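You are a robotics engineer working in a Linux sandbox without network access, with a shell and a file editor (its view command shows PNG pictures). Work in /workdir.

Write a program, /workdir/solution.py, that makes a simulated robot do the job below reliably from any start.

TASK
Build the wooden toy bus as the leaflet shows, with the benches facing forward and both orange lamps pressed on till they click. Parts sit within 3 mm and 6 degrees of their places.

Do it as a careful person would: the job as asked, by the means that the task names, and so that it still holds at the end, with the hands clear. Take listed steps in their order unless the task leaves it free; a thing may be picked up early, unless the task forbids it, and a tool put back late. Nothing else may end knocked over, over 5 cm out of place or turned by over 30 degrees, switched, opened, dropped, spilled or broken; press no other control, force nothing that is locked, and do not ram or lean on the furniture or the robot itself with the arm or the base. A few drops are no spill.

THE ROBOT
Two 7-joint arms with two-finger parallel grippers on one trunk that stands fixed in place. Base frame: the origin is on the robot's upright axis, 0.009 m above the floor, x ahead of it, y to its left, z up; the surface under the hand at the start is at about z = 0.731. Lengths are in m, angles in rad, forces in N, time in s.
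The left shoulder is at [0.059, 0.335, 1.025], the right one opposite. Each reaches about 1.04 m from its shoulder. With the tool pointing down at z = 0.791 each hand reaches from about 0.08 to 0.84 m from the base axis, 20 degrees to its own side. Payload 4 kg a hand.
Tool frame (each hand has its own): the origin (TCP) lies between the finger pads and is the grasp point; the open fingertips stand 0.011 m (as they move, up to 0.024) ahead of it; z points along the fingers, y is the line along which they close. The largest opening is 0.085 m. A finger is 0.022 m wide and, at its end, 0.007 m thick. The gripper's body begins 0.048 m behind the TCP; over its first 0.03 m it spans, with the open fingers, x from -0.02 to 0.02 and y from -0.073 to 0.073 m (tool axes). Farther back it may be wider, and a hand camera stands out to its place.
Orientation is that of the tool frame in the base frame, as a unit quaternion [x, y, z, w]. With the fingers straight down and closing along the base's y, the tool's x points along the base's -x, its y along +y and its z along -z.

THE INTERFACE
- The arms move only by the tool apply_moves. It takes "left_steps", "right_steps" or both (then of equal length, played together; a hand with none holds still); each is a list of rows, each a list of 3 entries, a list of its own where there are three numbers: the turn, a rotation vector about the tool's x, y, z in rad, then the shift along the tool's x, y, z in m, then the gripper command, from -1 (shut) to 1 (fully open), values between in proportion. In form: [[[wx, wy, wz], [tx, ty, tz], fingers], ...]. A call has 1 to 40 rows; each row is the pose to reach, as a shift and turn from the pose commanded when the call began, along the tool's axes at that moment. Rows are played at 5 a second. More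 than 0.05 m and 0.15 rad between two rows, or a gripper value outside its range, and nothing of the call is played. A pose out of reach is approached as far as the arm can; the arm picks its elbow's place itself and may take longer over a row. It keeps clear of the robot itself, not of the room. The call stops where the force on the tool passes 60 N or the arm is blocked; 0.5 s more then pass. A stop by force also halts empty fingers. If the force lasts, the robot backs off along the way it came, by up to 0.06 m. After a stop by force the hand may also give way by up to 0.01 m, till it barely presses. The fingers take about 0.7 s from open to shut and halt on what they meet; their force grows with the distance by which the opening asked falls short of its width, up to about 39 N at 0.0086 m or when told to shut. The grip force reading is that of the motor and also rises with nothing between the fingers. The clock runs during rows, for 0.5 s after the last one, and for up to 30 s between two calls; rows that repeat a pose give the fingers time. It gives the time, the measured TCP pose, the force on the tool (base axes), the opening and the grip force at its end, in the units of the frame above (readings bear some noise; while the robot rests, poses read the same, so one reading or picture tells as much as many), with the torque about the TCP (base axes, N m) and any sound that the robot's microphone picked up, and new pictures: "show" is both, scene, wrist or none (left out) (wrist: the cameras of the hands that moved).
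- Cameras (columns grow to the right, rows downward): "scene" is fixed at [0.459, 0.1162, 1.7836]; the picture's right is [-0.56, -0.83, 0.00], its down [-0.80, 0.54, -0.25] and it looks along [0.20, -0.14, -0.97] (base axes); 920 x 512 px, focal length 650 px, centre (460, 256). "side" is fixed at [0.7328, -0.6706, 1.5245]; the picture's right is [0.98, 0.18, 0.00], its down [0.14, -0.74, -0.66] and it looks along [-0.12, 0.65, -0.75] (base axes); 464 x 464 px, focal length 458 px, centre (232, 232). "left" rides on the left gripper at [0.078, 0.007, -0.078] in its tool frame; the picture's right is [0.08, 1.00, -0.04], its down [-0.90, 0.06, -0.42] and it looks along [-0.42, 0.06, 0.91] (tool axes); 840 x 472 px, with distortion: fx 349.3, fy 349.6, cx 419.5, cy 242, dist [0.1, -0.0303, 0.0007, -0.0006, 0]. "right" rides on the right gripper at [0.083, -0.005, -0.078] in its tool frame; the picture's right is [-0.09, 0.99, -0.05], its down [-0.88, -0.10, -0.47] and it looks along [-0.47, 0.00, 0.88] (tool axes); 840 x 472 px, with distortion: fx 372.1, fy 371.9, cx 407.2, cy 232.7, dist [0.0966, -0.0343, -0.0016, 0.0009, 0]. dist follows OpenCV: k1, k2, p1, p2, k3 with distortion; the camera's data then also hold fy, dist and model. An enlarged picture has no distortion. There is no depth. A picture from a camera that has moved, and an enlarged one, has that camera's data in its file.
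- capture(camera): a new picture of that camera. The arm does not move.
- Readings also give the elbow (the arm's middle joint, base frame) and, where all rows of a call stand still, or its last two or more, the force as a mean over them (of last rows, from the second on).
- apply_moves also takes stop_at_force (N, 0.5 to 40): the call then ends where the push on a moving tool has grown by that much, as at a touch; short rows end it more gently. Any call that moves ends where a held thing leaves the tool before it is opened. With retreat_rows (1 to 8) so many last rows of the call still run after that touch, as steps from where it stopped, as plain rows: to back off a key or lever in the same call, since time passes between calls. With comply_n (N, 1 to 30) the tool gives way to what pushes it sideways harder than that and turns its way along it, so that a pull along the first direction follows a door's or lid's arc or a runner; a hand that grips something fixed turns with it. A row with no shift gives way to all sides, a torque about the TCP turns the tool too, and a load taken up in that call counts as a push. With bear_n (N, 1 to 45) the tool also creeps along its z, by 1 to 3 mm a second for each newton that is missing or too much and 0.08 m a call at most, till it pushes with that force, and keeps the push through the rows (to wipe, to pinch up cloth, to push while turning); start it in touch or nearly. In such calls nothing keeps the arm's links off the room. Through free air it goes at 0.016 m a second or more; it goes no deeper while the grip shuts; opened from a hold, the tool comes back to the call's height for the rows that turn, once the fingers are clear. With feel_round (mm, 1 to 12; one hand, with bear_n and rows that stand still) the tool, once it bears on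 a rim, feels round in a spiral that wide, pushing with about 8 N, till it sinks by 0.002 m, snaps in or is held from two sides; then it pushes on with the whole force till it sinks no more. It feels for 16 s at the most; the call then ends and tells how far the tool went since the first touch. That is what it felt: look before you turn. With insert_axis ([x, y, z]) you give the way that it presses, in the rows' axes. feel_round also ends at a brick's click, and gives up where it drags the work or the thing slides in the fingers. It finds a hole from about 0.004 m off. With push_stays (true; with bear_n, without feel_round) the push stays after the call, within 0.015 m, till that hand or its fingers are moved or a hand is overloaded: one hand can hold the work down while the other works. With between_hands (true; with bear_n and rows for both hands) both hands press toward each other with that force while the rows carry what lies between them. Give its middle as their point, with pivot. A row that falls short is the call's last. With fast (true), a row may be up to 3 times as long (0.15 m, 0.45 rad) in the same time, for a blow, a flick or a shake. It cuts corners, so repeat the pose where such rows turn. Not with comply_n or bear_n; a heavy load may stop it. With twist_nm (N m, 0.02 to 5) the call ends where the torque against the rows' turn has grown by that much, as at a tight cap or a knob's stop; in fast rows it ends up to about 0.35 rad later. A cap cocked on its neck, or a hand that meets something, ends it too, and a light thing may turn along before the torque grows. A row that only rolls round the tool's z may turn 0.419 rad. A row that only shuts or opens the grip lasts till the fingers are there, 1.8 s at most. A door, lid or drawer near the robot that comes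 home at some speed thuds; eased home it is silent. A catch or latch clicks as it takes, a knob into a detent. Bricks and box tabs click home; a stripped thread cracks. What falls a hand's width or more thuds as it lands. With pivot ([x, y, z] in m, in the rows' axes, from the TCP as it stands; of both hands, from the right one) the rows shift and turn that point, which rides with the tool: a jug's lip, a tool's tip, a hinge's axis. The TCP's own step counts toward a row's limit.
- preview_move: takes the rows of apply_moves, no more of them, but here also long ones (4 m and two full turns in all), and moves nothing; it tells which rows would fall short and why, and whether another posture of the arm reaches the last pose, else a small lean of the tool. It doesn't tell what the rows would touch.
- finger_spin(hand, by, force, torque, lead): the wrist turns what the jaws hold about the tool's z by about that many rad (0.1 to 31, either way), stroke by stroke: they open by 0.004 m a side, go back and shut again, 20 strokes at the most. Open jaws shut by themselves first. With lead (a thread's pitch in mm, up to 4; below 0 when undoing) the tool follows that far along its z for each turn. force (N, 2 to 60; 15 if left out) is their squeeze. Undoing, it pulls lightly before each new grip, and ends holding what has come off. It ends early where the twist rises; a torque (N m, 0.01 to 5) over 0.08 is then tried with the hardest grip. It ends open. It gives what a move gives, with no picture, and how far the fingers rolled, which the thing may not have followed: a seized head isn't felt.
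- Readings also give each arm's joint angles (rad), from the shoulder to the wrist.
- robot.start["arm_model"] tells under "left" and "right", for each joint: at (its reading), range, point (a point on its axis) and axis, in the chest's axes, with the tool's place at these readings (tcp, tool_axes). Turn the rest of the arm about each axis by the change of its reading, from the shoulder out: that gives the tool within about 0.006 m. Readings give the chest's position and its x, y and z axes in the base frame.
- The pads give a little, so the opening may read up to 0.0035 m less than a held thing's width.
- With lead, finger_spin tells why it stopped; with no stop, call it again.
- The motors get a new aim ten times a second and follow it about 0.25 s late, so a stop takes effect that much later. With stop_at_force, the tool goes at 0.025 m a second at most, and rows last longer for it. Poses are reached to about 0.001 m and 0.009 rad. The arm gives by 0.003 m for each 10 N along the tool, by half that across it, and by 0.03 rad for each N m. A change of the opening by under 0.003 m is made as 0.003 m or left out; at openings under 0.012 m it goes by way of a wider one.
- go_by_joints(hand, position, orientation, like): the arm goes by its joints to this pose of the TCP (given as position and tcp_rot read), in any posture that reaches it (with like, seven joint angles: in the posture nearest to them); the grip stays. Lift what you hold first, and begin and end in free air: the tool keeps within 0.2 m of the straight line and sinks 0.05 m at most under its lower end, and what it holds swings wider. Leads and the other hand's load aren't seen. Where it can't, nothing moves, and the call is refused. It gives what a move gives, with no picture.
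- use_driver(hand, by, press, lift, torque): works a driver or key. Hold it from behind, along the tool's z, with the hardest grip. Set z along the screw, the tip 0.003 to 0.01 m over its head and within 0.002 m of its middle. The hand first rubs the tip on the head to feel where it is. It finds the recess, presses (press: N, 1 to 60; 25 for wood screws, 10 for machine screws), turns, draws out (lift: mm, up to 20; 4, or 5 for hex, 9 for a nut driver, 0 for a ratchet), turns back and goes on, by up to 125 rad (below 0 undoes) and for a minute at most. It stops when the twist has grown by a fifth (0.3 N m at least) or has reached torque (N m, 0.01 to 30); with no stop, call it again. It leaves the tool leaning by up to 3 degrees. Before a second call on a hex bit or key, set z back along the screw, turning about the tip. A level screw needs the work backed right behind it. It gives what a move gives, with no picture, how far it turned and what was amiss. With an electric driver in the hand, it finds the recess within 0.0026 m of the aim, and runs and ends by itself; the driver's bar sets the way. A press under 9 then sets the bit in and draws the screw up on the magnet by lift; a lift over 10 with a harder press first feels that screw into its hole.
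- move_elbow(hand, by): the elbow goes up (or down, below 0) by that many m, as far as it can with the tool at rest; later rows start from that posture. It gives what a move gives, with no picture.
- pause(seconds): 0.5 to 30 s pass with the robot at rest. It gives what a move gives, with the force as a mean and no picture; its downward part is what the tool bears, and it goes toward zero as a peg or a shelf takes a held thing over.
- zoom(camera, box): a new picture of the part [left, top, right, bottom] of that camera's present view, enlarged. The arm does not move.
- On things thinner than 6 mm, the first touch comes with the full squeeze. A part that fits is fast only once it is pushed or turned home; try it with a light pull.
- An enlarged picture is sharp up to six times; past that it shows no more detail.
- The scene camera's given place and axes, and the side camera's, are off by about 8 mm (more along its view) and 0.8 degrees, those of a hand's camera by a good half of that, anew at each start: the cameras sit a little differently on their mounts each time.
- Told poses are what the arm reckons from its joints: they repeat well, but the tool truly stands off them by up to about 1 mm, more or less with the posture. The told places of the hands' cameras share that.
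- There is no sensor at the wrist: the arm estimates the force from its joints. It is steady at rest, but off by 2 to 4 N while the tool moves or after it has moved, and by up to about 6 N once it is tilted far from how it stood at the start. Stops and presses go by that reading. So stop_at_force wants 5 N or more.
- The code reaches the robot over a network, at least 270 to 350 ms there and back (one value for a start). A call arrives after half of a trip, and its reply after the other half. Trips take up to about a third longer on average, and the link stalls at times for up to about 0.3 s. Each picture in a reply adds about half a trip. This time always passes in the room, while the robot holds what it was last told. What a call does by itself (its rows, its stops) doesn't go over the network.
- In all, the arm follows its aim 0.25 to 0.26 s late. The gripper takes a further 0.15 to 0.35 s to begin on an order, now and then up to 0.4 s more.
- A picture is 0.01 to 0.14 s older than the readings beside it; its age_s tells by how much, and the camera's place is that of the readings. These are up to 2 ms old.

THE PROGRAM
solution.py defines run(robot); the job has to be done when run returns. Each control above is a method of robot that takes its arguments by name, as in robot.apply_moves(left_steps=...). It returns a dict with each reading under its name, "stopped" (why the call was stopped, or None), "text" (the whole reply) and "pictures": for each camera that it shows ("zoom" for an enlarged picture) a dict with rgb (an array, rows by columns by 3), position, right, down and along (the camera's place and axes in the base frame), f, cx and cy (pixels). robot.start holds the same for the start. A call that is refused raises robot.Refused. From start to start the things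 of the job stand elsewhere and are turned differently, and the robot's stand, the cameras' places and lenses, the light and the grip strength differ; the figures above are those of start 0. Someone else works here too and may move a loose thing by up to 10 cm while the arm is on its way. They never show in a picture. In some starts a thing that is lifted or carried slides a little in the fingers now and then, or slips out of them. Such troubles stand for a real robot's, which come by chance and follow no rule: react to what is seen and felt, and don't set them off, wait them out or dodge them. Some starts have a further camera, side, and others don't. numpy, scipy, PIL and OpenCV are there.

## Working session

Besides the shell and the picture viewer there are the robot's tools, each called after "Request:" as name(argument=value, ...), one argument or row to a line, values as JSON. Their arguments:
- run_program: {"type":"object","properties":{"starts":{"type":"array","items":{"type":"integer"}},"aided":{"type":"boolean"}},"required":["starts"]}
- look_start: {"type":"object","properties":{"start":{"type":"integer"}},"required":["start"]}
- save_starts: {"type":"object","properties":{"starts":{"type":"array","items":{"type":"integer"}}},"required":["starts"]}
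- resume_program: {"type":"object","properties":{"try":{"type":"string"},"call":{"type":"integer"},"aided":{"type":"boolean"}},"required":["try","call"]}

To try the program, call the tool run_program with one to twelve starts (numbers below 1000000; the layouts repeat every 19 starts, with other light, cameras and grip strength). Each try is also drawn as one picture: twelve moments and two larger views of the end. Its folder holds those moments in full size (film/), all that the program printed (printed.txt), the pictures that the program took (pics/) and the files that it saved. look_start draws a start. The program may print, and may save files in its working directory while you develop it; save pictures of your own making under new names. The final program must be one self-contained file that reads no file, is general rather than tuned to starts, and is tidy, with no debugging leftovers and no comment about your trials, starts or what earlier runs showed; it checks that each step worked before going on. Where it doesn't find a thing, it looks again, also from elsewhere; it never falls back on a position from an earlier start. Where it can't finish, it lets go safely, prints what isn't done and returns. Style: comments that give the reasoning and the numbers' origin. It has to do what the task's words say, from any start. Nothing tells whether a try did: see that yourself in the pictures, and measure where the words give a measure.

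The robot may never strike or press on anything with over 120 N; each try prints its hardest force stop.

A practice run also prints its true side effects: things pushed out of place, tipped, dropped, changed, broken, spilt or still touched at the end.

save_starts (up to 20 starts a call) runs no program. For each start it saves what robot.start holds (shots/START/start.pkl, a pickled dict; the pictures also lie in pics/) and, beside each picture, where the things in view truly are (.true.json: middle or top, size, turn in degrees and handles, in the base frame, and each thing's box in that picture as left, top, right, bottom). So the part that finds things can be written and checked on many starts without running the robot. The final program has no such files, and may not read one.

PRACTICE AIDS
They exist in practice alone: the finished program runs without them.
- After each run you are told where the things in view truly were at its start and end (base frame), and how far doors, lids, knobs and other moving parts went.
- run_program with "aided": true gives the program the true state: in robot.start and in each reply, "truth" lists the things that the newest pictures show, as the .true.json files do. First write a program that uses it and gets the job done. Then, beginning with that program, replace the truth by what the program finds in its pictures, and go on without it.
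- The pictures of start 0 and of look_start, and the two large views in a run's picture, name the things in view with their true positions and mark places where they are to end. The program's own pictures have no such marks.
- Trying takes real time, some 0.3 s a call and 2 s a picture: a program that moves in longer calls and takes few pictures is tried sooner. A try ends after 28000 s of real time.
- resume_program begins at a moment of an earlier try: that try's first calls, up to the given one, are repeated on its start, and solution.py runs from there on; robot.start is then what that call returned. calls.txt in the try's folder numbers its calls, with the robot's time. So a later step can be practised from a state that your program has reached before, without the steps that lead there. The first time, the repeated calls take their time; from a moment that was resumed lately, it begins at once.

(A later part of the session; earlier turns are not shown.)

```bash
cd /workdir && cat src/30_vision.py src/35_cameras.py
```

```text
# ---------------------------------------------------------------------------
# Seeing: colours tell roughly where a thing is, its edges tell exactly.
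# ---------------------------------------------------------------------------

# Hue and its tolerance in degrees, then the ranges of saturation and of brightness.
# They are wide, because glare pales the paint and the hand shades it.
PAINTS = {
    "red": (2, 17, 0.35, 1, 0.15, 1),
    "orange": (25, 13, 0.55, 1, 0.3, 1),
    "yellow": (46, 14, 0.4, 1, 0.3, 1),
    "green": (130, 30, 0.22, 1, 0.1, 1),
    "blue": (220, 25, 0.3, 1, 0.1, 1),
    "brown": (25, 25, 0.2, 1, 0.1, 0.7),
    "straw": (40, 16, 0.25, 0.65, 0.3, 1),
    "wood": (32, 22, 0.25, 0.65, 0.3, 1),
    "silver": (0, 360, 0, 0.16, 0.28, 1),
    "white": (0, 360, 0, 0.15, 0.45, 1),
    "black": (0, 360, 0, 1, 0, 0.25),
    "table": (120, 50, 0.13, 0.5, 0.2, 1),
}


class View:
    """A picture without distortion, its camera's pose, and the bodies that blind it."""

    def __init__(self, rgb, pose, focal, centre, blinds=()):
        self.rgb, self.pose, self.focal, self.centre = rgb, pose, focal, centre
        self.blinds = list(blinds)
        self.size = np.array(rgb.shape[1::-1])
        self.layers = {}

    @property
    def eye(self):
        return self.pose[:3, 3]

    def project(self, points):
        seen = (points - self.eye) @ self.pose[:3, :3]
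        return self.centre + self.focal * seen[..., :2] / np.maximum(seen[..., 2:], 1e-3)

    def on_level(self, pixels, z):
        rays = np.insert((pixels - self.centre) / self.focal, 2, 1, axis=-1) @ self.pose[:3, :3].T
        return self.eye + rays * (z - self.eye[2]) / np.minimum(rays[..., 2:], -1e-3)

    def shows(self, points):
        pixels = self.project(points)
        return ((pixels >= 3) & (pixels < self.size - 3)).all(axis=-1)

    def grain(self, point):
        """The size of a pixel at that point."""
        return length(point - self.eye) / self.focal

    def sample(self, image, points):
        pixels = self.project(points).astype(np.float32)
        if not pixels.size:
            return np.zeros(pixels.shape[:-1] + image.shape[2:])
        values = cv2.remap(image, pixels.reshape(len(pixels), -1, 2), None, cv2.INTER_LINEAR,
                           borderMode=cv2.BORDER_REPLICATE)
        return values.reshape(pixels.shape[:-1] + image.shape[2:])

    def lab(self, blur=1):
        level = int(np.clip(round(np.log2(blur)), 0, 3))
        if level not in self.layers:
            lab = cv2.cvtColor(self.rgb, cv2.COLOR_RGB2Lab)
            self.layers[level] = cv2.GaussianBlur(lab, (0, 0), 0.7 * 2 ** level)
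        return self.layers[level]

    def paint(self, colour):
        """How much each pixel looks like that paint, from 0 to 1."""
        if colour not in self.layers:
            hue, tolerance, pale, rich, dark, bright = PAINTS[colour]
            h, s, v = cv2.split(cv2.cvtColor(cv2.blur(self.rgb, (3, 3)), cv2.COLOR_RGB2HSV))
            misses = ((np.abs((h - hue + 180) % 360 - 180) - tolerance) / 8 + 0.5,
                      np.maximum(pale - s, s - rich) / 0.08, np.maximum(dark - v, v - bright) / 0.15)
            self.layers[colour] = np.prod(np.clip(1 - np.array(misses), 0, 1), axis=0)
        return self.layers[colour]

    def close_up(self, point, cell, cells):
        """The view turned to the point, with pixels of the size cell there, and which are real."""
        along = unit(point - self.eye)
        right = unit(np.cross(self.pose[:3, 1], along))
        pose = frame(np.column_stack([right, np.cross(along, right), along]), self.eye)
        steps = cell * np.arange(-cells, cells + 1)
        grid = point + steps[:, None] * right + steps[:, None, None] * pose[:3, 1]
        smooth = cv2.blur(self.rgb, (int(cell / self.grain(point)) | 1,) * 2)
        return View(self.sample(smooth, grid), pose, length(point - self.eye) / cell,
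                    np.array([cells, cells])), self.shows(grid)

    def screens(self, body, others):
        return [other for other in (*others, *self.blinds) if other.may_hide(body, self.eye)]

    def edges(self, body, others, blinded=True):
        screens = self.screens(body, others) if blinded else []
        points, across, weights = body.edges_from(self.eye, screens)
        inside = self.shows(points)
        return points[inside], across[inside], weights[inside]

    def skin(self, body, others):
        points, colours = body.skin_from(self.eye, self.screens(body, others))
        inside = self.shows(points)
        return points[inside], colours[inside]

    def edge_offsets(self, points, across, reach):
        """How far across each edge point the picture has its edge, and how clear that is."""
        if not len(points):
            return np.zeros(0), np.zeros(0)
        grain = self.grain(points.mean(axis=0))
        step = max(0.7 * grain, reach / 8)
        count = max(3, round(reach / step))
        offsets = step * np.arange(-count - 2, count + 3)
        lines = points[:, None] + offsets[:, None] * across[:, None]
        profile = self.sample(self.lab(step / grain), lines)
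        contrast = length(profile[:, 2:] - profile[:, :-2])
        before, here, after = contrast[:, :-2], contrast[:, 1:-1], contrast[:, 2:]
        # A parabola through each peak places it between the samples.
        offsets = offsets[2:-2] + step * (after - before) / np.maximum(
            2 * (2 * here - before - after), 1e-6)
        # The cameras' grain stays under 2 units of Lab.
        strength = ((here > before) & (here >= after) & (here > 2)) * here / (here + 8)
        best = np.arange(len(points)), np.argmax(
            strength * np.exp(-(offsets / (count * step)) ** 2), axis=1)
        return offsets[best] * (strength[best] > 0), strength[best]


def edge_rates(points, across, centre):
    """How far a twist about the centre moves each edge point across its edge."""
    return np.hstack([across, np.cross(points - centre, across)])


def robust_step(rates, offsets, weights, state, reach):
    """A Gauss-Newton step that discounts stray edges.

    The unknowns count in their own standard deviations, and state is where they stand.
    An edge point is trusted to 1 mm only, as its neighbours share its error.
    """
    step = np.zeros(len(state))
    for tolerance in reach * np.array([1, 0.5, 0.3, 0.25, 0.25, 0.25]):
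        trust = weights / (1 + ((offsets - rates @ step) / tolerance) ** 2) / MM ** 2
        step = np.linalg.solve(rates.T @ (rates * trust[:, None]) + np.eye(len(state)),
                               rates.T @ (trust * offsets) - state)
    return step


def fit(bodies, views, others, freedom, reach):
    """Move the bodies as one till their edges lie on those of the pictures.

    The columns of freedom are the twists that they may make, one standard deviation each.
    """
    state = np.zeros(6)
    centre = bodies[0].middle
    while reach > 0.7 * MM:
        rows = []
        for view, body in itertools.product(views, bodies):
            points, across, weights = view.edges(body, [*others, *bodies])
            offsets, strength = view.edge_offsets(points, across, reach)
            rows.append((edge_rates(points, across, centre) @ freedom, offsets, weights * strength))
        step = robust_step(*map(np.concatenate, zip(*rows)), state, reach)
        state += step
        bodies = moved(bodies, about(centre, freedom @ step))
        reach *= 0.7
    return bodies


def edge_agreement(bodies, views, others):
    """The share of the bodies' edges that the pictures show where they should be."""
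    rows = []
    for view, body in itertools.product(views, bodies):
        points, across, weights = view.edges(body, [*others, *bodies])
        tolerance = max(0.7 * MM, 0.9 * view.grain(body.middle))
        offsets, strength = view.edge_offsets(points, across, 2.5 * tolerance)
        rows.append((weights, np.minimum(2.5 * strength, 1) * np.exp(-(offsets / tolerance) ** 2)))
    weights, found = map(np.concatenate, zip(*rows))
    # A few points count for little. A hole that shows may be all that tells a part's underside.
    marks = found[weights == MARK]
    return weights @ found / (weights.sum() + 5) + 0.1 * (marks - 0.5).sum() / (len(marks) + 5)


def agreement(bodies, views, others):
    """How well the pictures bear the bodies out, from 0 to 1, by edges and by colour."""
    likeness = [np.zeros(3)]
    for view, body in itertools.product(views, bodies):
        points, colours = view.skin(body, [*others, *bodies])
        likeness += [view.sample(view.paint(colour), points[colours == colour])
                     for colour in set(colours)]
    return edge_agreement(bodies, views, others) * min(1.0, 0.25 + np.concatenate(likeness).mean())


def fit_in_hand(body, tool, view, others):
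    """Fit a held part. The pads let it slide along the tool's x and z, and swivel about its y."""
    axes, pinch = tool[:3, :3], apply(tool, 0.014 * Z)
    freedom = np.kron(np.eye(2), axes)
    freedom[:3, 3:] = np.cross(axes.T, body.middle - pinch).T
    freedom *= (3 * MM, 0.5 * MM, 3 * MM, 0.01, 0.08, 0.01)
    results = []
    # If it does not sit as it did, it has most likely slid down or swung round.
    for sag, swivel in itertools.product((0, 0.006, 0.012, -0.006), (0, 0.15, -0.15, 0.35, -0.35)):
        guess = moved([body], about(pinch, np.concatenate([sag * axes[:, 2], swivel * axes[:, 1]])))
        found = fit(guess, [view], others, freedom, 5 * MM)
        results.append((edge_agreement(found, [view], others) - 0.03 * bool(results), found[0]))
        if results[-1][0] > 0.85:
            break
    return max(results, key=first)[1]


def search(bodies, view, others, reach, angles):
    """Slide and turn the bodies on their level; gives (score, bodies) for each angle."""
    centre, radius = bodies[0].middle, bodies[0].radius
    cell = max(radius / 22, 0.8 * MM)
    span = int(reach / cell) + 1
    cells = int(max(length(body.middle - centre) + body.radius for body in bodies) / cell) + span + 4
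    patch, real = view.close_up(centre, cell, cells)
    # One layer for the edges of each of eight directions, and one for each paint.
    down, right = np.gradient(patch.lab(), axis=(0, 1))
    slopes = np.array([length(np.cos(a) * right + np.sin(a) * down) for a in np.pi * np.arange(8) / 8])
    steepest = slopes.max(axis=0) + 1e-6
    colours = sorted({colour for body in bodies for colour in body.shape.skin_colours})
    layers = np.array([*((slopes / steepest) ** 6 * steepest / (steepest + 4)),
                       *map(patch.paint, colours)], np.float32)
    layers[:, ~real] = 0.2  # Beyond the picture, nothing speaks for or against.
    windows = np.lib.stride_tricks.sliding_window_view(layers, (2 * span + 1,) * 2, axis=(1, 2))

    def total(layer, points, weights):
        column, row = np.clip(np.round(patch.project(points)).astype(int) - span, 0, 2 * (cells - span)).T
        return np.tensordot(weights / (weights.sum() + 5), windows[layer, row, column], 1)

    results = []
    for angle in angles:
        trial = moved(bodies, spun(centre, angle))
        screens = [view.screens(body, [*others, *trial]) for body in trial]
        points, across, weights, skin, paints = map(np.concatenate, zip(*(
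            body.edges_from(view.eye, screen) + body.skin_from(view.eye, screen)
            for body, screen in zip(trial, screens))))
        normal = patch.project(points + MM * across) - patch.project(points)
        direction = np.round(np.arctan2(normal[:, 1], normal[:, 0]) * 8 / np.pi).astype(int) % 8
        score = total(direction, points, weights) + 0.4 * total(
            8 + np.searchsorted(colours, paints), skin, np.ones(len(skin)))
        row, column = np.unravel_index(score.argmax(), score.shape)
        place = patch.on_level(patch.centre + (column - span, row - span), centre[2])
        results.append((score.max(), moved(trial, frame(origin=place - centre))))
    return results


def locate(bodies, view, others, freedom, reach):
    """The best pose within reach, in any heading, as (agreement, bodies).

    Benches, lamps, roof and chassis look nearly the same from both ends, so the best
    guess and its opposite are both fitted before they are compared.
    """
    results = search(bodies, view, others, reach, 2 * np.pi * np.arange(48) / 48)
    best = max(range(48), key=lambda i: results[i][0])
    opposite = max((i % 48 for i in range(best + 22, best + 27)), key=lambda i: results[i][0])
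    fits = [fit(results[i][1], [view], others, freedom, max(3 * MM, bodies[0].radius / 12))
            for i in (best, opposite)]
    return max(((agreement(fitted, [view], others), fitted) for fitted in fits), key=first)


def blobs(view, body, covered):
    """Places where the body's middle may be, by its colours alone, the likeliest first."""
    level = body.middle[2]
    size = 0.4 * body.radius / view.grain(view.on_level(view.size / 2, level))
    shrink = max(1.0, size / 3)
    lab = np.uint8(view.lab() + (0, 128, 128))
    # Green and silver are near the table's own colour: it counts how a spot stands out.
    around = cv2.medianBlur(lab, min(255, int(8 * size) | 1))
    contrast = np.minimum(length(lab - around.astype(np.float32)) / 8 + (size > 20), 1)
    for other in (*covered, *view.blinds):
        for block in other.shape.blocks:
            corners = other.world(block.corners)
            if ((corners - view.eye) @ view.pose[:3, 2]).min() > 0.01:
                cv2.fillConvexPoly(contrast, cv2.convexHull(np.int32(view.project(corners))), 0)
    _, colours = body.skin_from(body.middle + unit(X + Y + 4 * Z))
    heap = 1.0
    for colour in set(colours):
        small = cv2.resize((0.1 + view.paint(colour)) * contrast, None, fx=1 / shrink,
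                           fy=1 / shrink, interpolation=cv2.INTER_AREA)
        spot = (ndimage.gaussian_filter(small, size / shrink)
                - 0.8 * ndimage.gaussian_filter(small, 2.5 * size / shrink))
        heap = heap * np.maximum(spot, 0) ** np.mean(colours == colour)
    rows, columns = np.nonzero((heap == ndimage.maximum_filter(heap, 7)) & (heap > 0.005))
    order = np.argsort(-heap[rows, columns])
    return view.on_level((np.column_stack([columns, rows])[order] + 0.5) * shrink - 0.5, level)


class Camera:
    """A camera, with what has been learnt of its colour cast and of how it truly sits."""

    def __init__(self, robot, name, arm=None):
        self.robot, self.name, self.arm = robot, name, arm
        self.first = robot.start["pictures"][name]
        self.carried = inverse(self.carrier()) @ camera_pose(self.first)
        self.mount = np.eye(4)
        # The told places are off by about 8 mm and 0.8 degrees, a hand's by a good half of that.
        self.doubt = np.repeat([0.008, 0.014], 3) * (0.6 if arm else 1)
        self.gain = np.ones(3)

    def carrier(self):
        return self.arm.pose if self.arm else np.eye(4)

    def balance(self, seen, true):
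        self.gain *= unit(true) / unit(seen)

    def view_of(self, picture):
        arm = self.arm
        return View(np.clip(picture["rgb"] * self.gain / 255, 0, 1).astype(np.float32),
                    camera_pose(picture) @ self.mount, picture["f"],
                    np.array([picture["cx"], picture["cy"]]) - 0.5,
                    [hand(arm.pose, arm.width), *moved(arm.load, arm.pose)] if arm else [])

    def enlarge(self, low, high):
        box = [int(edge) for edge in (*low, *high)]
        return self.view_of(self.robot.zoom(camera=self.name, box=box)["pictures"]["zoom"])

    def shoot(self, points=None):
        """An enlarged picture of the points; of the whole field if none are given."""
        size = np.array(self.first["rgb"].shape[1::-1])
        if points is None:
            return self.enlarge((0, 0), size)
        seen = apply(inverse(self.carrier() @ self.carried @ self.mount), points)
        pixels = np.clip(self.first["f"] * seen[:, :2] / np.maximum(seen[:, 2:], 0.01)
                         + (self.first["cx"], self.first["cy"]), 0, size)
        half = size / 2 * np.clip(1.15 * (np.ptp(pixels, axis=0) / size).max(), 0.25, 1)
        middle = np.clip((pixels.min(axis=0) + pixels.max(axis=0)) / 2, half, size - half)
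        return self.enlarge(middle - half, middle + half)

    def overview(self):
        """The whole field, then its four overlapping quarters."""
        size = np.array(self.first["rgb"].shape[1::-1])
        return [self.shoot(), *(self.enlarge(size * corner, size * corner + size * 0.58)
                                for corner in itertools.product((0, 0.42), repeat=2))]


def table_colour(views):
    pixels = np.vstack([view.rgb[::6, ::6].reshape(-1, 3) for view in views])
    return np.median(pixels[pixels[:, 1] > np.maximum(1.02 * pixels[:, 0], pixels[:, 2])], axis=0)


def calibrate(sightings):
    """Find the chassis' pose and size and the cameras' mounts, all at once.

    A sighting is a camera, its view and the chassis as found in that view alone.
    """
    cameras = list(dict.fromkeys(camera for camera, _, _ in sightings))
    last = sightings[-1][2]
    chassis = last.at(turn(heading(last.pose) * Z, last.pose[:3, 3]))
    told = [view.pose @ inverse(camera.mount) for camera, view, _ in sightings]
    # Each view has a slack of its own, as the tool stands up to 1 mm off its told pose.
    # At first that takes up all by which the view disagrees with the last.
    slack = np.array([twist_between(view.pose, chassis.pose @ inverse(found.pose) @ view.pose)
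                      for _, view, found in sightings])
    doubt = np.concatenate([[0.02, 0.02, 0.02, 0.001, 0.001, 0.1, 0.05],
                            *(camera.doubt for camera in cameras),
                            np.tile(np.repeat([0.5 * MM, 0.002], 3), len(sightings))])
    first_slack = 7 + 6 * len(cameras)
    total = np.concatenate([np.zeros(first_slack), slack.ravel()])
    for reach in MM * np.array([6, 6, 5, 4, 3, 2, 1.5, 1, 1, 1]):
        body = Body(CHASSIS, nudged(chassis.pose, total[:6]), chassis.scale + total[6])
        for camera, twist in zip(cameras, total[7:first_slack].reshape(-1, 6)):
            camera.mount = turn(twist[3:], twist[:3])
        rows = []
        for i, (camera, view, _) in enumerate(sightings):
            mount, own = 7 + 6 * cameras.index(camera), first_slack + 6 * i
            view.pose = nudged(told[i] @ camera.mount, total[own:own + 6])
            points, across, weights = view.edges(body, [])
            offsets, strength = view.edge_offsets(points, across, reach)
            own_axes = np.kron(np.eye(2), view.pose[:3, :3])
            rates = np.zeros((len(points), len(doubt)))
            rates[:, :6] = edge_rates(points, across, body.pose[:3, 3])
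            rates[:, 6] = ((points - body.pose[:3, 3]) * across).sum(axis=1)
            rates[:, own:own + 6] = -edge_rates(points, across, view.eye)
            rates[:, mount:mount + 6] = rates[:, own:own + 6] @ own_axes
            rows.append((rates * doubt, offsets, weights * strength))
            if camera.arm and reach < 4 * MM:
                # The open pads tie the camera to the fingers, whatever the arm's errors.
                fingers = Body(OPEN_PADS, view.pose @ inverse(camera.carried @ camera.mount))
                points, across, weights = view.edges(fingers, [], blinded=False)
                offsets, strength = view.edge_offsets(points, across, reach)
                rates = np.zeros((len(points), len(doubt)))
                rates[:, mount:mount + 6] = -edge_rates(points, across, view.eye) @ own_axes
                rows.append((rates * doubt, offsets, weights * strength))
        total += doubt * robust_step(*map(np.concatenate, zip(*rows)), total / doubt, reach)
    return body
```

```bash
cd /workdir && cat src/40_arm.py src/50_workplace.py
```

```text
# ---------------------------------------------------------------------------
# The arms
# ---------------------------------------------------------------------------

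WIDEST = 0.085
EMPTY = 0.004  # No part is thinner than 7 mm.
NEAREST = 0.25  # A wrist keeps this far ahead, as the robot's chest ends at x = 0.15.


class Arm:
    """One arm: its kinematics, its latest readings and its moves."""

    def __init__(self, robot, side):
        self.robot, self.side = robot, side
        start = robot.start
        model = start["arm_model"][side]
        chest = frame(np.array(start["chest axes"]).T, start["chest position"])
        self.reference = np.array(model["at"])
        self.limits = np.array(model["range"])
        self.limits[3, 0] = 0.2  # A straighter elbow adds under 4 mm of reach, and jerks.
        self.limits[5, 0] = 0.05  # A wrist bent backward comes round again only in a wide swing.
        self.points = apply(chest, np.array(model["point"]))
        self.axes = unit(np.array(model["axis"]) @ chest[:3, :3].T)
        self.tool = chest @ frame(np.array(model["tool_axes"]).T, model["tcp"])
        self.shoulder = self.points[1]
        self.wrist = apply(inverse(self.tool), self.points[5])
        self.opening = WIDEST
        self.parked = False
        self.way_back = []
        self.load = []
        self.clicked = False
        self.read(start)
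        self.aim, self.readings = self.pose, 1

    def read(self, reply):
        side = self.side
        self.reply = reply
        self.pose = frame(Rotation.from_quat(reply[side + "_tcp_rot"]).as_matrix(),
                          reply[side + "_position"])
        self.joints = np.array(reply[side + "_joint angles"])
        self.width = reply[side + "_grip_width"]
        self.clicked |= bool(re.search("heard:.*(snap|click)", reply["text"]))

    def forward(self, joints):
        """The tool's pose, and a point and the direction of each joint's axis."""
        spin, shift, points, axes = np.eye(3), np.zeros(3), [], []
        for point, axis, angle in zip(self.points, self.axes, joints - self.reference):
            points.append(spin @ point + shift)
            axes.append(spin @ axis)
            spin = spin @ rotation(axis * angle)
            shift = points[-1] - spin @ point
        return frame(spin, shift) @ self.tool, np.array(points), np.array(axes)

    def slack(self, joints):
        return min((joints - self.limits[:, 0]).min(), (self.limits[:, 1] - joints).min())

    def stretch(self, pose):
        return length(apply(pose, self.wrist) - self.shoulder)

    def postures(self, pose):
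        """Joint angles with the elbow up that reach the pose, the roomiest first."""
        upright, _, axes = self.forward(np.zeros(7))
        signs = np.sign(axes.sum(axis=1))  # Upright, the axes lie along z, y, z, y, z, y, z.
        wrist = apply(pose, self.wrist)
        bearing = np.arctan2(*(wrist - self.shoulder)[1::-1])
        found = []
        for swivel in (0, -0.5, 0.5, -1, 1):
            joints = np.array([signs[0] * bearing, 0.7, swivel, 1.3, 0, 0, 0])
            free = [0, 1, 3]
            for _ in range(9):
                tool, points, axes = self.forward(joints)
                miss = wrist - apply(tool, self.wrist)
                if length(miss) < 0.5 * MM:
                    break
                rates = np.cross(axes[free], points[5] - points[free]).T
                joints[free] += np.clip(np.linalg.lstsq(rates, miss, rcond=1e-3)[0], -0.6, 0.6)
            else:
                continue
            spin = upright[:3, :3] @ tool[:3, :3].T @ pose[:3, :3] @ upright[:3, :3].T
            roll, bend = np.arctan2(spin[1, 2], spin[0, 2]), np.arccos(np.clip(spin[2, 2], -1, 1))
            last = heading(rotation(-bend * Y) @ rotation(-roll * Z) @ spin)
            found.append(np.concatenate([joints[:4], signs[4:] * (roll, bend, last)]))
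        found = [joints for joints in found if self.slack(joints) > 0.1]
        return sorted(found, key=lambda q: 0.2 * abs(q[2]) + 0.1 * abs(q[4])
                      - min(self.slack(q), 0.6))

    def rehearse(self, joints, path):
        """The postures along a path, or None where it runs into a joint's end.

        Rows move the joints as little as they can, which the pseudo-inverse reproduces.
        """
        postures = []
        for pose in path:
            before = joints
            for _ in range(2):
                tool, points, axes = self.forward(joints)
                rates = np.vstack([np.cross(axes, tool[:3, 3] - points).T, axes.T])
                joints = joints + rates.T @ np.linalg.solve(
                    rates @ rates.T + 1e-5 * np.eye(6), twist_between(tool, pose))
            if self.slack(joints) < 0.06 or np.abs(joints - before).max() > 0.6:
                return None
            postures.append(joints)
        return postures

    def play(self, path, **options):
        """Go through the poses; False where the robot stopped or fell short."""
        fingers = 2 * min(self.opening / WIDEST, 1) - 1
        for begin in range(0, len(path), 40):
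            poses = path[begin:begin + 40]
            steps = [inverse(self.aim) @ pose for pose in poses]
            rows = [[rotation_vector(step).tolist(), step[:3, 3].tolist(), float(fingers)]
                    for step in steps]
            self.read(self.robot.apply_moves(**{self.side + "_steps": rows}, **options))
            if self.reply["stopped"] or "out of reach" in self.reply["text"]:
                self.aim, self.readings = self.pose, 0
                return False
            # Rows count from the commanded pose, which is not told. After a stop it is taken as
            # the mean of the readings since, as each of them is off by about 0.4 mm.
            self.readings += 1
            self.aim = nudged(poses[-1], twist_between(poses[-1], self.pose) / self.readings)
        return True

    def go(self, path):
        if not self.play(path):
            raise Setback(f"the {self.side} arm was stopped ({self.reply['stopped']})")

    def bear_down(self, force, **options):
        """Push straight down with that force for 1.5 s."""
        self.play([self.aim] * 8, bear_n=force, insert_axis=(-self.aim[2, :3]).tolist(), **options)
        self.aim, self.readings = self.pose, 0

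    def set_opening(self, opening):
        self.opening = opening
        self.play([self.aim] * 3)

    def swing(self, pose, joints):
        """Go by joints; False where the robot finds no way."""
        try:
            self.read(self.robot.go_by_joints(
                hand=self.side, position=pose[:3, 3].tolist(), like=joints.tolist(),
                orientation=Rotation.from_matrix(pose[:3, :3]).as_quat().tolist()))
        except self.robot.Refused:
            return False
        if self.reply["stopped"]:
            self.aim, self.readings = self.pose, 0
            raise Setback(f"the {self.side} arm was stopped ({self.reply['stopped']})")
        self.aim, self.readings = pose, 20
        return True

    def rise(self):
        """Go back up the route on which the hand came down, slowly at first."""
        higher = [pose for pose in self.way_back if pose[2, 3] > self.aim[2, 3] + 5 * MM]
        if higher:
            self.go(straight(self.aim, higher[0], 0.008) + higher[1:])
        self.way_back = []


# ---------------------------------------------------------------------------
# What is known of the workplace
# ---------------------------------------------------------------------------

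# How a thing may differ from a guess, as standard deviations of shift and turn.
STANDING = np.diag([0.01, 0.01, 0.7 * MM, 0.003, 0.003, 0.2])
FLOATING = np.diag([0.02, 0.02, 0.03, 0.01, 0.01, 0.2])
ASKEW = np.diag([0.01, 0.01, 0.005, 0.15, 0.15, 0.2])
# A true pose agrees with a picture by 0.6 to 0.9, a wrong thing seldom by over 0.45.
SURE, LIKELY, FAINT = 0.62, 0.45, 0.35


def resized(body, eye, level):
    """The body that looks the same from the eye, but has its origin on that level."""
    ratio = (level - eye[2]) / (body.pose[2, 3] - eye[2])
    return Body(body.shape, frame(body.pose[:3, :3], eye + ratio * (body.pose[:3, 3] - eye)),
                ratio * body.scale)


def on(base, name, place):
    """The part of that name, at a place (mm) on the chassis or the rack."""
    return Body(PARTS[name].shape, frame(base.pose[:3, :3], base.world(np.array(place) * MM)), base.scale)


def overlaps(body, others):
    """Whether the body reaches into another by more than the errors of seeing allow."""
    return any(min(other.clearance(body.cloud()), body.clearance(other.cloud())) < -3.5 * MM
               for other in others if other.shape is not LEAFLET)


class Workplace:
    """The table and the things on it, as last seen."""

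    def __init__(self):
        self.table = 0.735  # The task gives this to about 1 cm; the hands' cameras then measure it.
        self.scale = 0.97
        self.outline = None
        self.things = {}
        self.riders = {"chassis": [], "rack": []}
        self.askew = set()
        self.held = None
        self.handled = set()
        self.last_seen = 0.6 * X

    def group(self, name):
        """The name, and those of the parts that move with it."""
        return [name, *self.riders.get(name, ())]

    def without(self, *names):
        return [body for name, body in self.things.items() if name not in names]

    def loose(self):
        """The parts that lie about; large and gaudy ones first, as they are surest to be found."""
        placed = [*self.riders["chassis"], *self.riders["rack"], self.held]
        return sorted((name for name in PARTS if name not in placed),
                      key=lambda name: ("green" in name, -PARTS[name].shape.radius))

    def lose(self, name):
        """Note that a part has left its place."""
        self.last_seen = self.things.pop(name).middle
        self.askew.discard(name)
        self.handled.add(name)
        self.riders["rack"] = [rider for rider in self.riders["rack"] if rider != name]

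    def freedom(self, name):
        return ASKEW if name in self.askew else STANDING

    def inland(self, point):
        """How far the point lies inside the table's edge."""
        return cv2.pointPolygonTest(self.outline, (float(point[0]), float(point[1])), True)

    def find_table(self, view):
        green = ndimage.binary_opening(view.paint("table") > 0.5, iterations=3)
        labels, _ = ndimage.label(ndimage.binary_closing(green, iterations=4))
        pixels = np.argwhere(labels == np.bincount(labels[labels > 0]).argmax())[::7, ::-1]
        self.outline = cv2.convexHull(np.float32(view.on_level(pixels, self.table)[:, :2]))

    def hunt(self, bodies, views, others, freedom=STANDING, count=7):
        """Look for the bodies all over the first view; the others show parts of it larger."""
        lead = bodies[0]
        places = [place for place in blobs(views[0], lead, others) if self.inland(place) > 0]
        best = 0.0, bodies
        for place in places[:count]:
            rim = place + 1.2 * lead.radius * np.array([X, -X, Y, -Y])
            view = max(views, key=lambda view: (view.shows(rim).sum(), view.focal))
            trial = moved(bodies, frame(origin=place - lead.middle))
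            score, found = locate(trial, view, others, freedom, 0.6 * lead.radius)
            if (score > best[0] and view.shows(found[0].corners()).mean() > 0.6
                    and not overlaps(found[0], others)):
                best = score, found
            if best[0] > SURE + 0.1:
                break
        return best

    def find_chassis(self, view):
        """A first guess from the scene camera alone, or None."""
        level = self.table + self.scale * DECK_HEIGHT
        guess = Body(CHASSIS, frame(origin=level * Z), self.scale)
        score, (chassis,) = self.hunt([guess], [view], [], FLOATING)
        return resized(chassis, view.eye, level) if score > LIKELY else None

    def find_leaflet(self, view):
        """The tent card is where fine print is densest. It comes in sizes of its own."""
        light = view.lab()[..., 0]
        ink = np.float32(light < 0.75 * ndimage.grey_closing(light, 7)) * (
            ndimage.maximum_filter(light, 9) > np.percentile(light, 60))
        guess = Body(LEAFLET, frame(origin=self.table * Z))
        density = ndimage.gaussian_filter(ink, 0.07 / view.grain(self.things["chassis"].middle))
        places = view.on_level(np.indices(view.size).T, guess.middle[2]).reshape(-1, 3)
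        behind = places[:, 0] > self.things["chassis"].middle[0] + 0.15
        place = places[np.argmax(density.ravel() * behind)]
        pose = shifted(guess.pose, place - guess.middle)
        others, found = self.without("leaflet"), []
        for scale in np.geomspace(0.9, 1.35, 8):
            bodies = [Body(LEAFLET, pose, scale)]
            for reach, angles in ((0.18, np.linspace(-1, 1, 21)), (0.08, np.linspace(-0.2, 0.2, 9))):
                _, bodies = max(search(bodies, view, others, reach, angles), key=first)
            bodies = fit(bodies, [view], others, FLOATING, 0.025)
            found.append((agreement(bodies, [view], others), bodies[0]))
        score, leaflet = max(found, key=first)
        self.things["leaflet"] = resized(leaflet, view.eye, self.table)
        return score

    def find_rack(self, views):
        if "rack" in self.things:
            self.follow("rack", views[:1])
            return
        rack = Body(RACK, frame(origin=self.table * Z), self.scale)
        parts = [on(rack, name, place) for name, place in RACK_PLACES.items()]
        score, bodies = self.hunt([rack, *parts], views, self.without(*RACK_PLACES))
        if score > LIKELY:
            self.riders["rack"] = list(RACK_PLACES)
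            self.things.update(zip(self.group("rack"), bodies))

    def find_part(self, name, views):
        """Look for a loose part: where it was, then anywhere on the table, on any side.

        It is taken to be where it was until it is clearly seen elsewhere. Gives the agreement.
        """
        part, others = PARTS[name], self.without(name)
        best, known = 0.0, self.things.get(name)
        if known is None and name in RACK_PLACES and "rack" in self.things:
            known = on(self.things["rack"], name, RACK_PLACES[name])
        if known:
            found = fit([known], views[-4:], others, self.freedom(name), 6 * MM)
            best = agreement(found, views[-4:], others)
            if best > LIKELY:
                best, self.things[name] = best + 0.1, found[0]
        for rest in part.rests:
            if best > SURE:
                break
            score, found = self.hunt([part.lying(rest, self.table, self.scale)], views, others)
            if score > max(best, LIKELY + 0.1 * (name in self.things)):
                best, self.things[name] = score, found[0]
                self.askew.discard(name)
        return best

    def watch(self, wanted, view):
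        """Note what has been moved within 0.15 m of where a hand's camera looks."""
        centre = view.on_level(view.centre, self.table)
        if wanted in self.riders["rack"]:
            self.follow("rack", [view], reach=8 * MM)
        for name in self.loose():
            body = self.things.get(name)
            if (name != wanted and body and length(body.middle - centre) < 0.15
                    and len(view.edges(body, self.without(name))[0]) > 0.7 * len(body.edges_from(view.eye)[0])):
                self.find_part(name, [view])

    def confirm(self, name, view):
        """Settle from close by how a part lies; False if it is not there."""
        body, part, others = self.things[name], PARTS[name], self.without(name)
        if name in self.riders["rack"] or name in self.askew:
            found = fit([body], [view], others, self.freedom(name), 4 * MM)
            score = edge_agreement(found, [view], others) + LIKELY - FAINT
        else:
            score, found = locate([body], view, others, STANDING, 0.012)
            for rest in part.rests if score < 0.8 or name in self.handled else ():
                guess = moved([part.lying(rest, self.table, self.scale)], frame(origin=body.middle * (1, 1, 0)))
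                score, found = max((score, found), locate(guess, view, others, STANDING, 0.015), key=first)
        self.things[name] = found[0]
        if score < LIKELY:
            self.lose(name)
        return score >= LIKELY

    def seated(self, name, views):
        """Whether the part is seen in its seat, well within the 3 mm and 6 degrees asked for."""
        seat, others = self.seat(name), self.without(name)
        found, = fit([seat], views, others, ASKEW * 0.3, 4 * MM)
        like = PARTS[name].nearest_alike(seat.pose, found.pose)
        right = length(found.middle - seat.middle) < 2.3 * MM and length(twist_between(like, found.pose)[3:]) < 0.08
        self.things[name] = seat if right else found
        self.askew.add(name)
        if edge_agreement([found], views, others) < LIKELY:
            self.lose(name)
            return False
        return right

    def seat(self, name):
        return on(self.things["chassis"], name, SEATS[name])

    def move(self, name, old, new):
        """Move a thing and its riders as one of them has moved, from one pose to the other."""
        motion = about(old[:3, 3], twist_between(old, new))
        for member in self.group(name):
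            self.things[member], = moved([self.things[member]], motion)

    def follow(self, name, views, members=None, reach=4 * MM):
        """Refine a thing's pose from the pictures; if it is not there, look around for it.

        Only the given members of its group are looked at. Gives the agreement.
        """
        members = members or self.group(name)
        bodies, others = [self.things[member] for member in members], self.without(*members)
        found = fit(bodies, views, others, STANDING, reach)
        score = agreement(found, views[-1:], others)
        if score < LIKELY:
            bodies, others = [self.things[member] for member in self.group(name)], self.without(*self.group(name))
            score, found = locate(bodies, views[-1], others, STANDING, min(0.11, 1.5 * bodies[0].radius))
        if score < LIKELY:
            score, found = self.hunt(bodies, views[-1:], others, count=3)
        if score >= LIKELY:
            self.move(name, bodies[0].pose, found[0].pose)
        return score
```

```bash
cd /workdir && cat src/60_planning.py src/70_motion.py
```

```text
# ---------------------------------------------------------------------------
# Planning: which hand takes a part in which grip, and on which way.
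# ---------------------------------------------------------------------------

Grip = collections.namedtuple("Grip", "cost pose width")  # pose: the tool in the part's frame.
# A route runs from the carrying height down to the grip; joints is the posture at its top.
Route = collections.namedtuple("Route", "cost body path joints opening")
Plan = collections.namedtuple("Plan", "cost arm grip pick put final")
FAR, NEAR, HOVER = -6, -3, -2  # Places on a route's path from which the camera looks.
STEEPEST = 1.1  # Leaning further than this, the hand's body comes too near the table.
LONGEST = 0.727  # From shoulder to wrist, with the elbow all but straight.


@functools.cache
def grips(part, scale):
    """Each hold from all sides in steps of 15 degrees, with the camera on either side."""
    cloud, found = scale * part.shape.cloud, []
    for hold, step, roll in itertools.product(part.holds, (*range(24), 0.5, -0.5), (1, -1)):
        point, axis, width, bite, cost = hold
        width, ahead = width * MM * scale, rotation(axis * step * np.pi / 12) @ -(X if axis[2] else Z)
        axes = np.column_stack([np.cross(roll * axis, ahead), roll * axis, ahead])
        # What lies low on the table can only be had with the pads' ends or corners.
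        for aside, depth, extra in ((0, bite, 0), (0, bite / 2, 0.5), (5, 4.5, 0.7), (-5, 4.5, 0.7),
                                    (7.5, 2, 1.5), (-7.5, 2, 1.5)):
            if width < WIDEST - 2.5 * MM:
                pose = frame(axes, np.array(point) * MM * scale
                             - axes @ (aside * MM, 0, fingertip(width) - depth * MM))
                if hand(pose, width + 3 * MM).clearance(cloud) > 0.5 * MM:
                    found.append(Grip(cost + extra, pose, width))
    return found


class Obstacles:
    """The surfaces of all things but those left out, as points sorted by height."""

    def __init__(self, place, *left_out):
        bodies = place.without(*left_out)
        points = np.vstack([np.zeros(3), *(body.cloud() for body in bodies)])
        self.points = points[np.argsort(points[:, 2])]
        self.columns = self.points.T.copy()
        self.table = place.table
        self.top = max((body.corners()[:, 2].max() for body in bodies if body.shape is not LEAFLET),
                       default=place.table)

    def gaps(self, body):
        """How near each block of the body comes to any thing, up to 10 mm."""
        gaps = []
        for block in body.shape.blocks:
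            corners = body.world(block.corners)
            low, high = corners.min(axis=0) - 0.01, corners.max(axis=0) + 0.01
            layer = slice(*np.searchsorted(self.columns[2], (low[2], high[2])))
            x, y, _ = self.columns[:, layer]
            near = self.points[layer][(x > low[0]) & (x < high[0]) & (y > low[1]) & (y < high[1])]
            gaps.append(block.distance(body.local(near)).min(initial=0.01) if len(near) else 0.01)
        return np.array(gaps)

    def room(self, pose, opening):
        """What the hand has to spare, beyond 1 mm at the fingers and 4 mm elsewhere."""
        body = hand(pose, opening)
        margins = np.array([MM if block.middle[2] > -0.02 else 4 * MM for block in body.shape.blocks])
        lowest = np.array([(block.corners @ pose[2, :3]).min() for block in body.shape.blocks])
        if pose[2, 3] + (lowest - margins).min() < self.table:
            return -1.0
        return (self.gaps(body) - margins).min()

    def passable(self, pose, opening, load):
        """Whether the hand stays clear, and what it carries (bodies in the tool frame)."""
        return self.room(pose, opening) > 0 and all(
            self.gaps(body).min() > 2 * MM for body in moved(load, pose))


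def way_up(arm, low, lift, height):
    """Straight up by lift, then back along the tool, which keeps the place in the camera's view."""
    path = [low, shifted(low, lift * Z)]
    stretch = max(0.7, arm.stretch(path[1]))
    while len(path) < -FAR or path[-1][2, 3] < height:
        pose = shifted(path[-1], 0.03 * (-low[:3, 2] if len(path) < -FAR else Z))
        inward = unit((arm.shoulder - apply(pose, arm.wrist)) * (1, 1, 0))
        pose = shifted(pose, 1.2 * max(0.0, arm.stretch(pose) - stretch) * inward)
        path.append(shifted(pose, np.clip(NEAREST - apply(pose, arm.wrist)[0], 0, 0.03) * X))
    return path


def cheapest(bounds, evaluate, near_enough=0.1):
    """The cheapest result over an array's indices; none can cost less than its bound."""
    best = None
    for index in zip(*np.unravel_index(np.argsort(bounds, axis=None), bounds.shape)):
        if bounds[index] >= (best.cost - near_enough if best else np.inf):
            break
        result = evaluate(*index)
        if result and (not best or result.cost < best.cost):
            best = result
    return best


class Station:
    """A place at which a part is taken or left, and the routes to it by arm and grip.

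    The part goes straight up or down by lift, and the fingers open wider than it by spare.
    With a swivel, they come at it askew by that angle, and turn it as they close.
    """

    def __init__(self, part, arms, choices, obstacles, body, lift, spare, swivel=0.0):
        self.arms, self.grips, self.obstacles, self.body = arms, choices, obstacles, body
        self.lift, self.spare, self.swivel, self.routes = lift, spare, swivel, {}
        poses = np.array(part.alike(spun(body.middle, swivel) @ body.pose))
        self.bodies = [body.at(pose) for pose in poses]
        tools = poses @ np.array([grip.pose for grip in choices])[:, None]
        lowest = np.array([(hand(np.eye(4), grip.width).shape.corners @ row[:, 2, :3].T).min(axis=0)
                           for grip, row in zip(choices, tools)]) + tools[..., 2, 3]
        lean, slant = np.arccos(-tools[..., 2, 2].clip(-1, 1)), np.abs(tools[..., 2, 1])
        possible = (lean < STEEPEST) & (lowest > obstacles.table + MM) & (
            slant < np.minimum(0.6, slant.min(axis=1, keepdims=True) + 0.1))
        # An upright tool, level fingers, a bent arm and little turning are surest.
        self.costs = np.zeros((len(arms), *lean.shape))
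        for costs, arm in zip(self.costs, arms):
            wrists = tools[..., :3, :3] @ arm.wrist + tools[..., :3, 3]
            stretch = length(wrists + lift * Z - arm.shoulder)
            turning = length((tools - arm.pose)[..., :3, 0])
            costs[:] = np.where(
                possible & (stretch < LONGEST) & (wrists[..., 0] > NEAREST),
                0.8 * lean + 2 * slant + 4 * np.maximum(0, stretch - 0.66) + 0.08 * turning, np.inf)
        self.bounds = self.costs.min(axis=2)

    def route(self, a, g):
        """The best route for the arm and the grip with these numbers, or None."""
        if (a, g) not in self.routes:
            best = cheapest(self.costs[a, g], lambda i: self.trace(
                self.arms[a], self.grips[g], self.bodies[i], self.costs[a, g, i]),
                0.1 if len(self.bodies) <= 2 else 0.4)
            self.routes[a, g], self.bounds[a, g] = best, best.cost if best else np.inf
        return self.routes[a, g]

    def best_arm(self):
        found = cheapest(self.bounds, self.route, np.inf)
        return found and next(self.arms[a] for (a, _), route in self.routes.items() if route is found)

    def trace(self, arm, grip, body, cost):
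        """The route on which hand and part stay clear and the joints in range, or None."""
        obstacles, low, load = self.obstacles, body.pose @ grip.pose, [body.at(inverse(grip.pose))]
        if obstacles.room(low, grip.width) < 0:
            return None
        for spare in (self.spare, self.spare / 2, 0.005):
            opening = min(WIDEST, grip.width + max(spare, 0.005))
            room = obstacles.room(low, opening)
            if room > 3 * MM:
                break
        if self.swivel:
            room = min(room, hand(low, opening).clearance(self.body.cloud()) - 2 * MM)
        cost += 60 * max(0, 5 * MM - room) + 25 * (grip.width + self.spare - opening)
        lowest = min(thing.corners()[:, 2].min() for thing in (body, hand(low, opening)))
        height = obstacles.top + 0.03 + low[2, 3] - lowest
        postures = arm.postures(low) if room > 0 else []
        for extra in (0, 0.03, 0.08) if postures else ():
            path = way_up(arm, low, self.lift + extra, height)
            rows = straight(low, path[1]) + path[2:]
            passed = next(filter(None, (arm.rehearse(joints, rows) for joints in postures[:3])), None)
            if passed and all(obstacles.passable(pose, opening, load) for pose in path[1:]):
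                cost += 4 * extra + max(0, 0.45 - min(map(arm.slack, passed)))
                return Route(cost, body, path[::-1], passed[-1], opening)
        return None


def connect(start, end, final):
    """The best plan from one station to the other, or None."""
    prices = np.add.outer([0.15 * arm.parked for arm in start.arms], [grip.cost for grip in start.grips])

    def evaluate(a, g):
        put = end.route(a, g)
        pick = put and start.route(a, g)
        return pick and Plan(prices[a, g] + pick.cost + put.cost, start.arms[a], start.grips[g],
                             pick, put, final)

    return cheapest(prices + start.bounds + end.bounds, evaluate)


def free_spots(place, part, obstacles, goal):
    """Places on the table with room for the part and the hand, those nearest the goal first."""
    grid = np.array(list(itertools.product(np.arange(0.3, 0.9, 0.02), np.arange(-0.7, 0.7, 0.02))))
    room = cKDTree(obstacles.points[::3, :2]).query(grid)[0] - part.shape.radius
    spots = []
    for i in np.argsort(length(grid - goal[:2]) - 3 * np.minimum(room, 0.05)):
        if (room[i] > 0.012 and place.inland(grid[i]) > 0.05 + part.shape.radius / 2
                and all(length(grid[i] - spot) > 0.06 for spot in spots)):
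            spots.append(grid[i])
            yield grid[i]


def plan_move(place, arms, name, former=None):
    """Take the part to its seat; failing that, to where it can be gripped anew.

    A former plan's place for that is tried first. A part in a hand stays in that grip.
    """
    part, seat, obstacles = PARTS[name], place.seat(name), Obstacles(place, name)
    held = [(a, Grip(3.0, inverse(body.pose), arm.width))
            for a, arm in enumerate(arms) for body in arm.load]
    choices = [*(grip for _, grip in held), *grips(part, place.scale)]
    station = functools.partial(Station, part, arms, choices, obstacles)
    target = station(seat, part.depth + 0.008, 0.008)

    def sources():
        if held:
            source = station(seat, 0, 0)
            source.bounds[:] = np.inf
            source.bounds[held[0][0], 0], source.routes[held[0][0], 0] = 0, Route(0, seat, [], None, 0)
            yield source
            return
        # A lift of 20 mm frees a part from the rack; 8 mm a side leave the fingers room for errors.
        body = place.things[name]
        yield station(body, max(0.02, target.lift - length(body.middle - seat.middle)), 0.016)
        if name not in place.riders["rack"]:
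            yield from (station(body, 0.02, 0.05, angle) for angle in (0.35, -0.35, 0.7, -0.7))

    def stops(source):
        """Batches of stations on the table, between the arms that bring and fetch the part."""
        if former and not former.final and obstacles.gaps(former.put.body).min() > 0.008:
            yield [station(former.put.body, 0.02, 0.016)]
        goal = (source.best_arm().shoulder + target.best_arm().shoulder) / 2 + 0.42 * X
        bodies = [part.lying(rest, place.table, place.scale) for rest in part.rests]
        for spot in itertools.islice(free_spots(place, part, obstacles, goal), 10):
            yield [station(body.at(turn(angle * Z, (*spot, 0)) @ body.pose), 0.02, 0.016)
                   for body in bodies for angle in np.arange(8) * np.pi / 4]

    def relay(source, stop):
        there = connect(source, stop, False)
        makeshifts.extend([there] if there else [])
        onward = there and connect(stop, target, True)
        return onward and there._replace(cost=there.cost + onward.cost)

    if not target.best_arm():
        raise Setback(f"no grip can seat the {name}")
    makeshifts = []
    for source in filter(Station.best_arm, sources()):
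        plan = connect(source, target, True)
        for batch in () if plan else stops(source):
            bounds = [(source.bounds + stop.bounds).min() + (stop.bounds + target.bounds).min()
                      for stop in batch]
            plan = cheapest(np.array(bounds), lambda i: relay(source, batch[i]), 1.5)
            if plan:
                break
        if plan:
            return plan
    # Where one new grip is not enough, the part is at least brought into the open.
    if not makeshifts:
        raise Setback(f"no grip can bring the {name} to its seat")
    return min(makeshifts, key=first)


# ---------------------------------------------------------------------------
# Getting about. Only one arm works at a time; the other waits beside its shoulder.
# ---------------------------------------------------------------------------

def downward(yaw, origin=(0, 0, 0)):
    return frame(rotation(yaw * Z) @ np.diag([-1.0, 1, -1]), origin)


# Out of the other arm's way and of the scene camera's, with the last joint near its middle.
PARKING = {"left": downward(3.0, (0.25, 0.6, 1.05)), "right": downward(1.5, (0.25, -0.6, 1.05))}


def corrected(route, low):
    """The route moved so that it ends at low, as long as that is about what was planned."""
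    change = twist_between(route.path[-1], low)
    if length(change[:3]) > 0.012 or length(change[3:]) > 0.12:
        raise Setback("things have shifted since the move was planned")
    return route._replace(path=[nudged(pose, change) for pose in route.path])


class Pilot:
    """Takes the hands from place to place above the things on the table."""

    def __init__(self, arms, place):
        self.arms, self.place = arms, place

    def travel(self, arm, pose, joints):
        """Go straight if that ends in the wanted posture, else by joints."""
        obstacles = Obstacles(self.place)

        def clear(poses):
            return all(obstacles.passable(pose, arm.width, arm.load) for pose in poses)

        rows = straight(arm.aim, pose)
        passed = arm.rehearse(arm.joints, rows)
        if passed and np.abs(passed[-1] - joints).max() < 0.3 and clear(rows[1:]):
            arm.go(rows)
            return
        # The joints take the hand along an arc; if that is not clear, it is drawn in and up.
        for detour in (0, 0.04, 0.1, 0.2):
            middle = (arm.joints + joints) / 2
            halfway = arm.forward(middle)[0]
            via = shifted(halfway, detour * (Z - 0.7 * X))
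            passed = arm.rehearse(middle, straight(halfway, via))
            if (passed and clear(arm.forward(between)[0] for end in (arm.joints, joints)
                                 for between in np.linspace(passed[-1], end, 8, endpoint=False))
                    and (not detour or arm.swing(via, passed[-1])) and arm.swing(pose, joints)):
                return
        raise Setback(f"the {arm.side} arm found no way")

    def park(self, but=None):
        for arm in self.arms:
            if arm is not but and not arm.parked:
                arm.rise()
                self.travel(arm, PARKING[arm.side], arm.postures(PARKING[arm.side])[0])
                arm.parked = True

    def send(self, arm, pose, joints):
        self.park(but=arm)
        arm.rise()
        arm.parked = False
        self.travel(arm, pose, joints)

    def descend(self, arm, route, stage):
        """Go down the route to that stage, joining it on the way if the hand is close to it."""
        path = route.path[:stage + 1]
        offsets = np.array([twist_between(arm.aim, pose) for pose in path])
        nearest = length(offsets[:, :3]).argmin()
        rows = straight(arm.aim, path[nearest]) + path[nearest + 1:]
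        if (length(offsets[nearest, :3]) > 0.04 or length(offsets[nearest, 3:]) > 0.3
                or not arm.rehearse(arm.joints, rows + route.path[stage + 1:])):
            self.send(arm, path[0], route.joints)
            rows = path
        if not arm.load and abs(route.opening - arm.opening) > MM:
            arm.opening = route.opening
            rows += path[-1:] * (6 - len(rows))  # The fingers take up to 1.4 s.
        arm.way_back = route.path[::-1]
        arm.go(rows)

    def look_from(self, camera, point, distance, yaw, leans):
        """Aim a hand's camera at the point, with the first lean that the arm can take, if any."""
        arm, obstacles = camera.arm, Obstacles(self.place)
        bearing = np.arctan2(*(point - arm.shoulder)[1::-1])
        for lean in leans:
            axes = turn(bearing * Z) @ turn(-lean * Y) @ downward(yaw)
            # A little above the picture's middle, the fingers are out of the way.
            pose = shifted(axes, point - apply(axes @ camera.carried, distance * (Z - 0.13 * Y)))
            postures = arm.postures(pose)
            if (postures and apply(pose, arm.wrist)[0] > NEAREST - 0.05
                    and obstacles.passable(shifted(pose, -0.03 * Z), arm.width, arm.load)):
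                self.send(arm, pose, postures[0])
                return True
        return False
```

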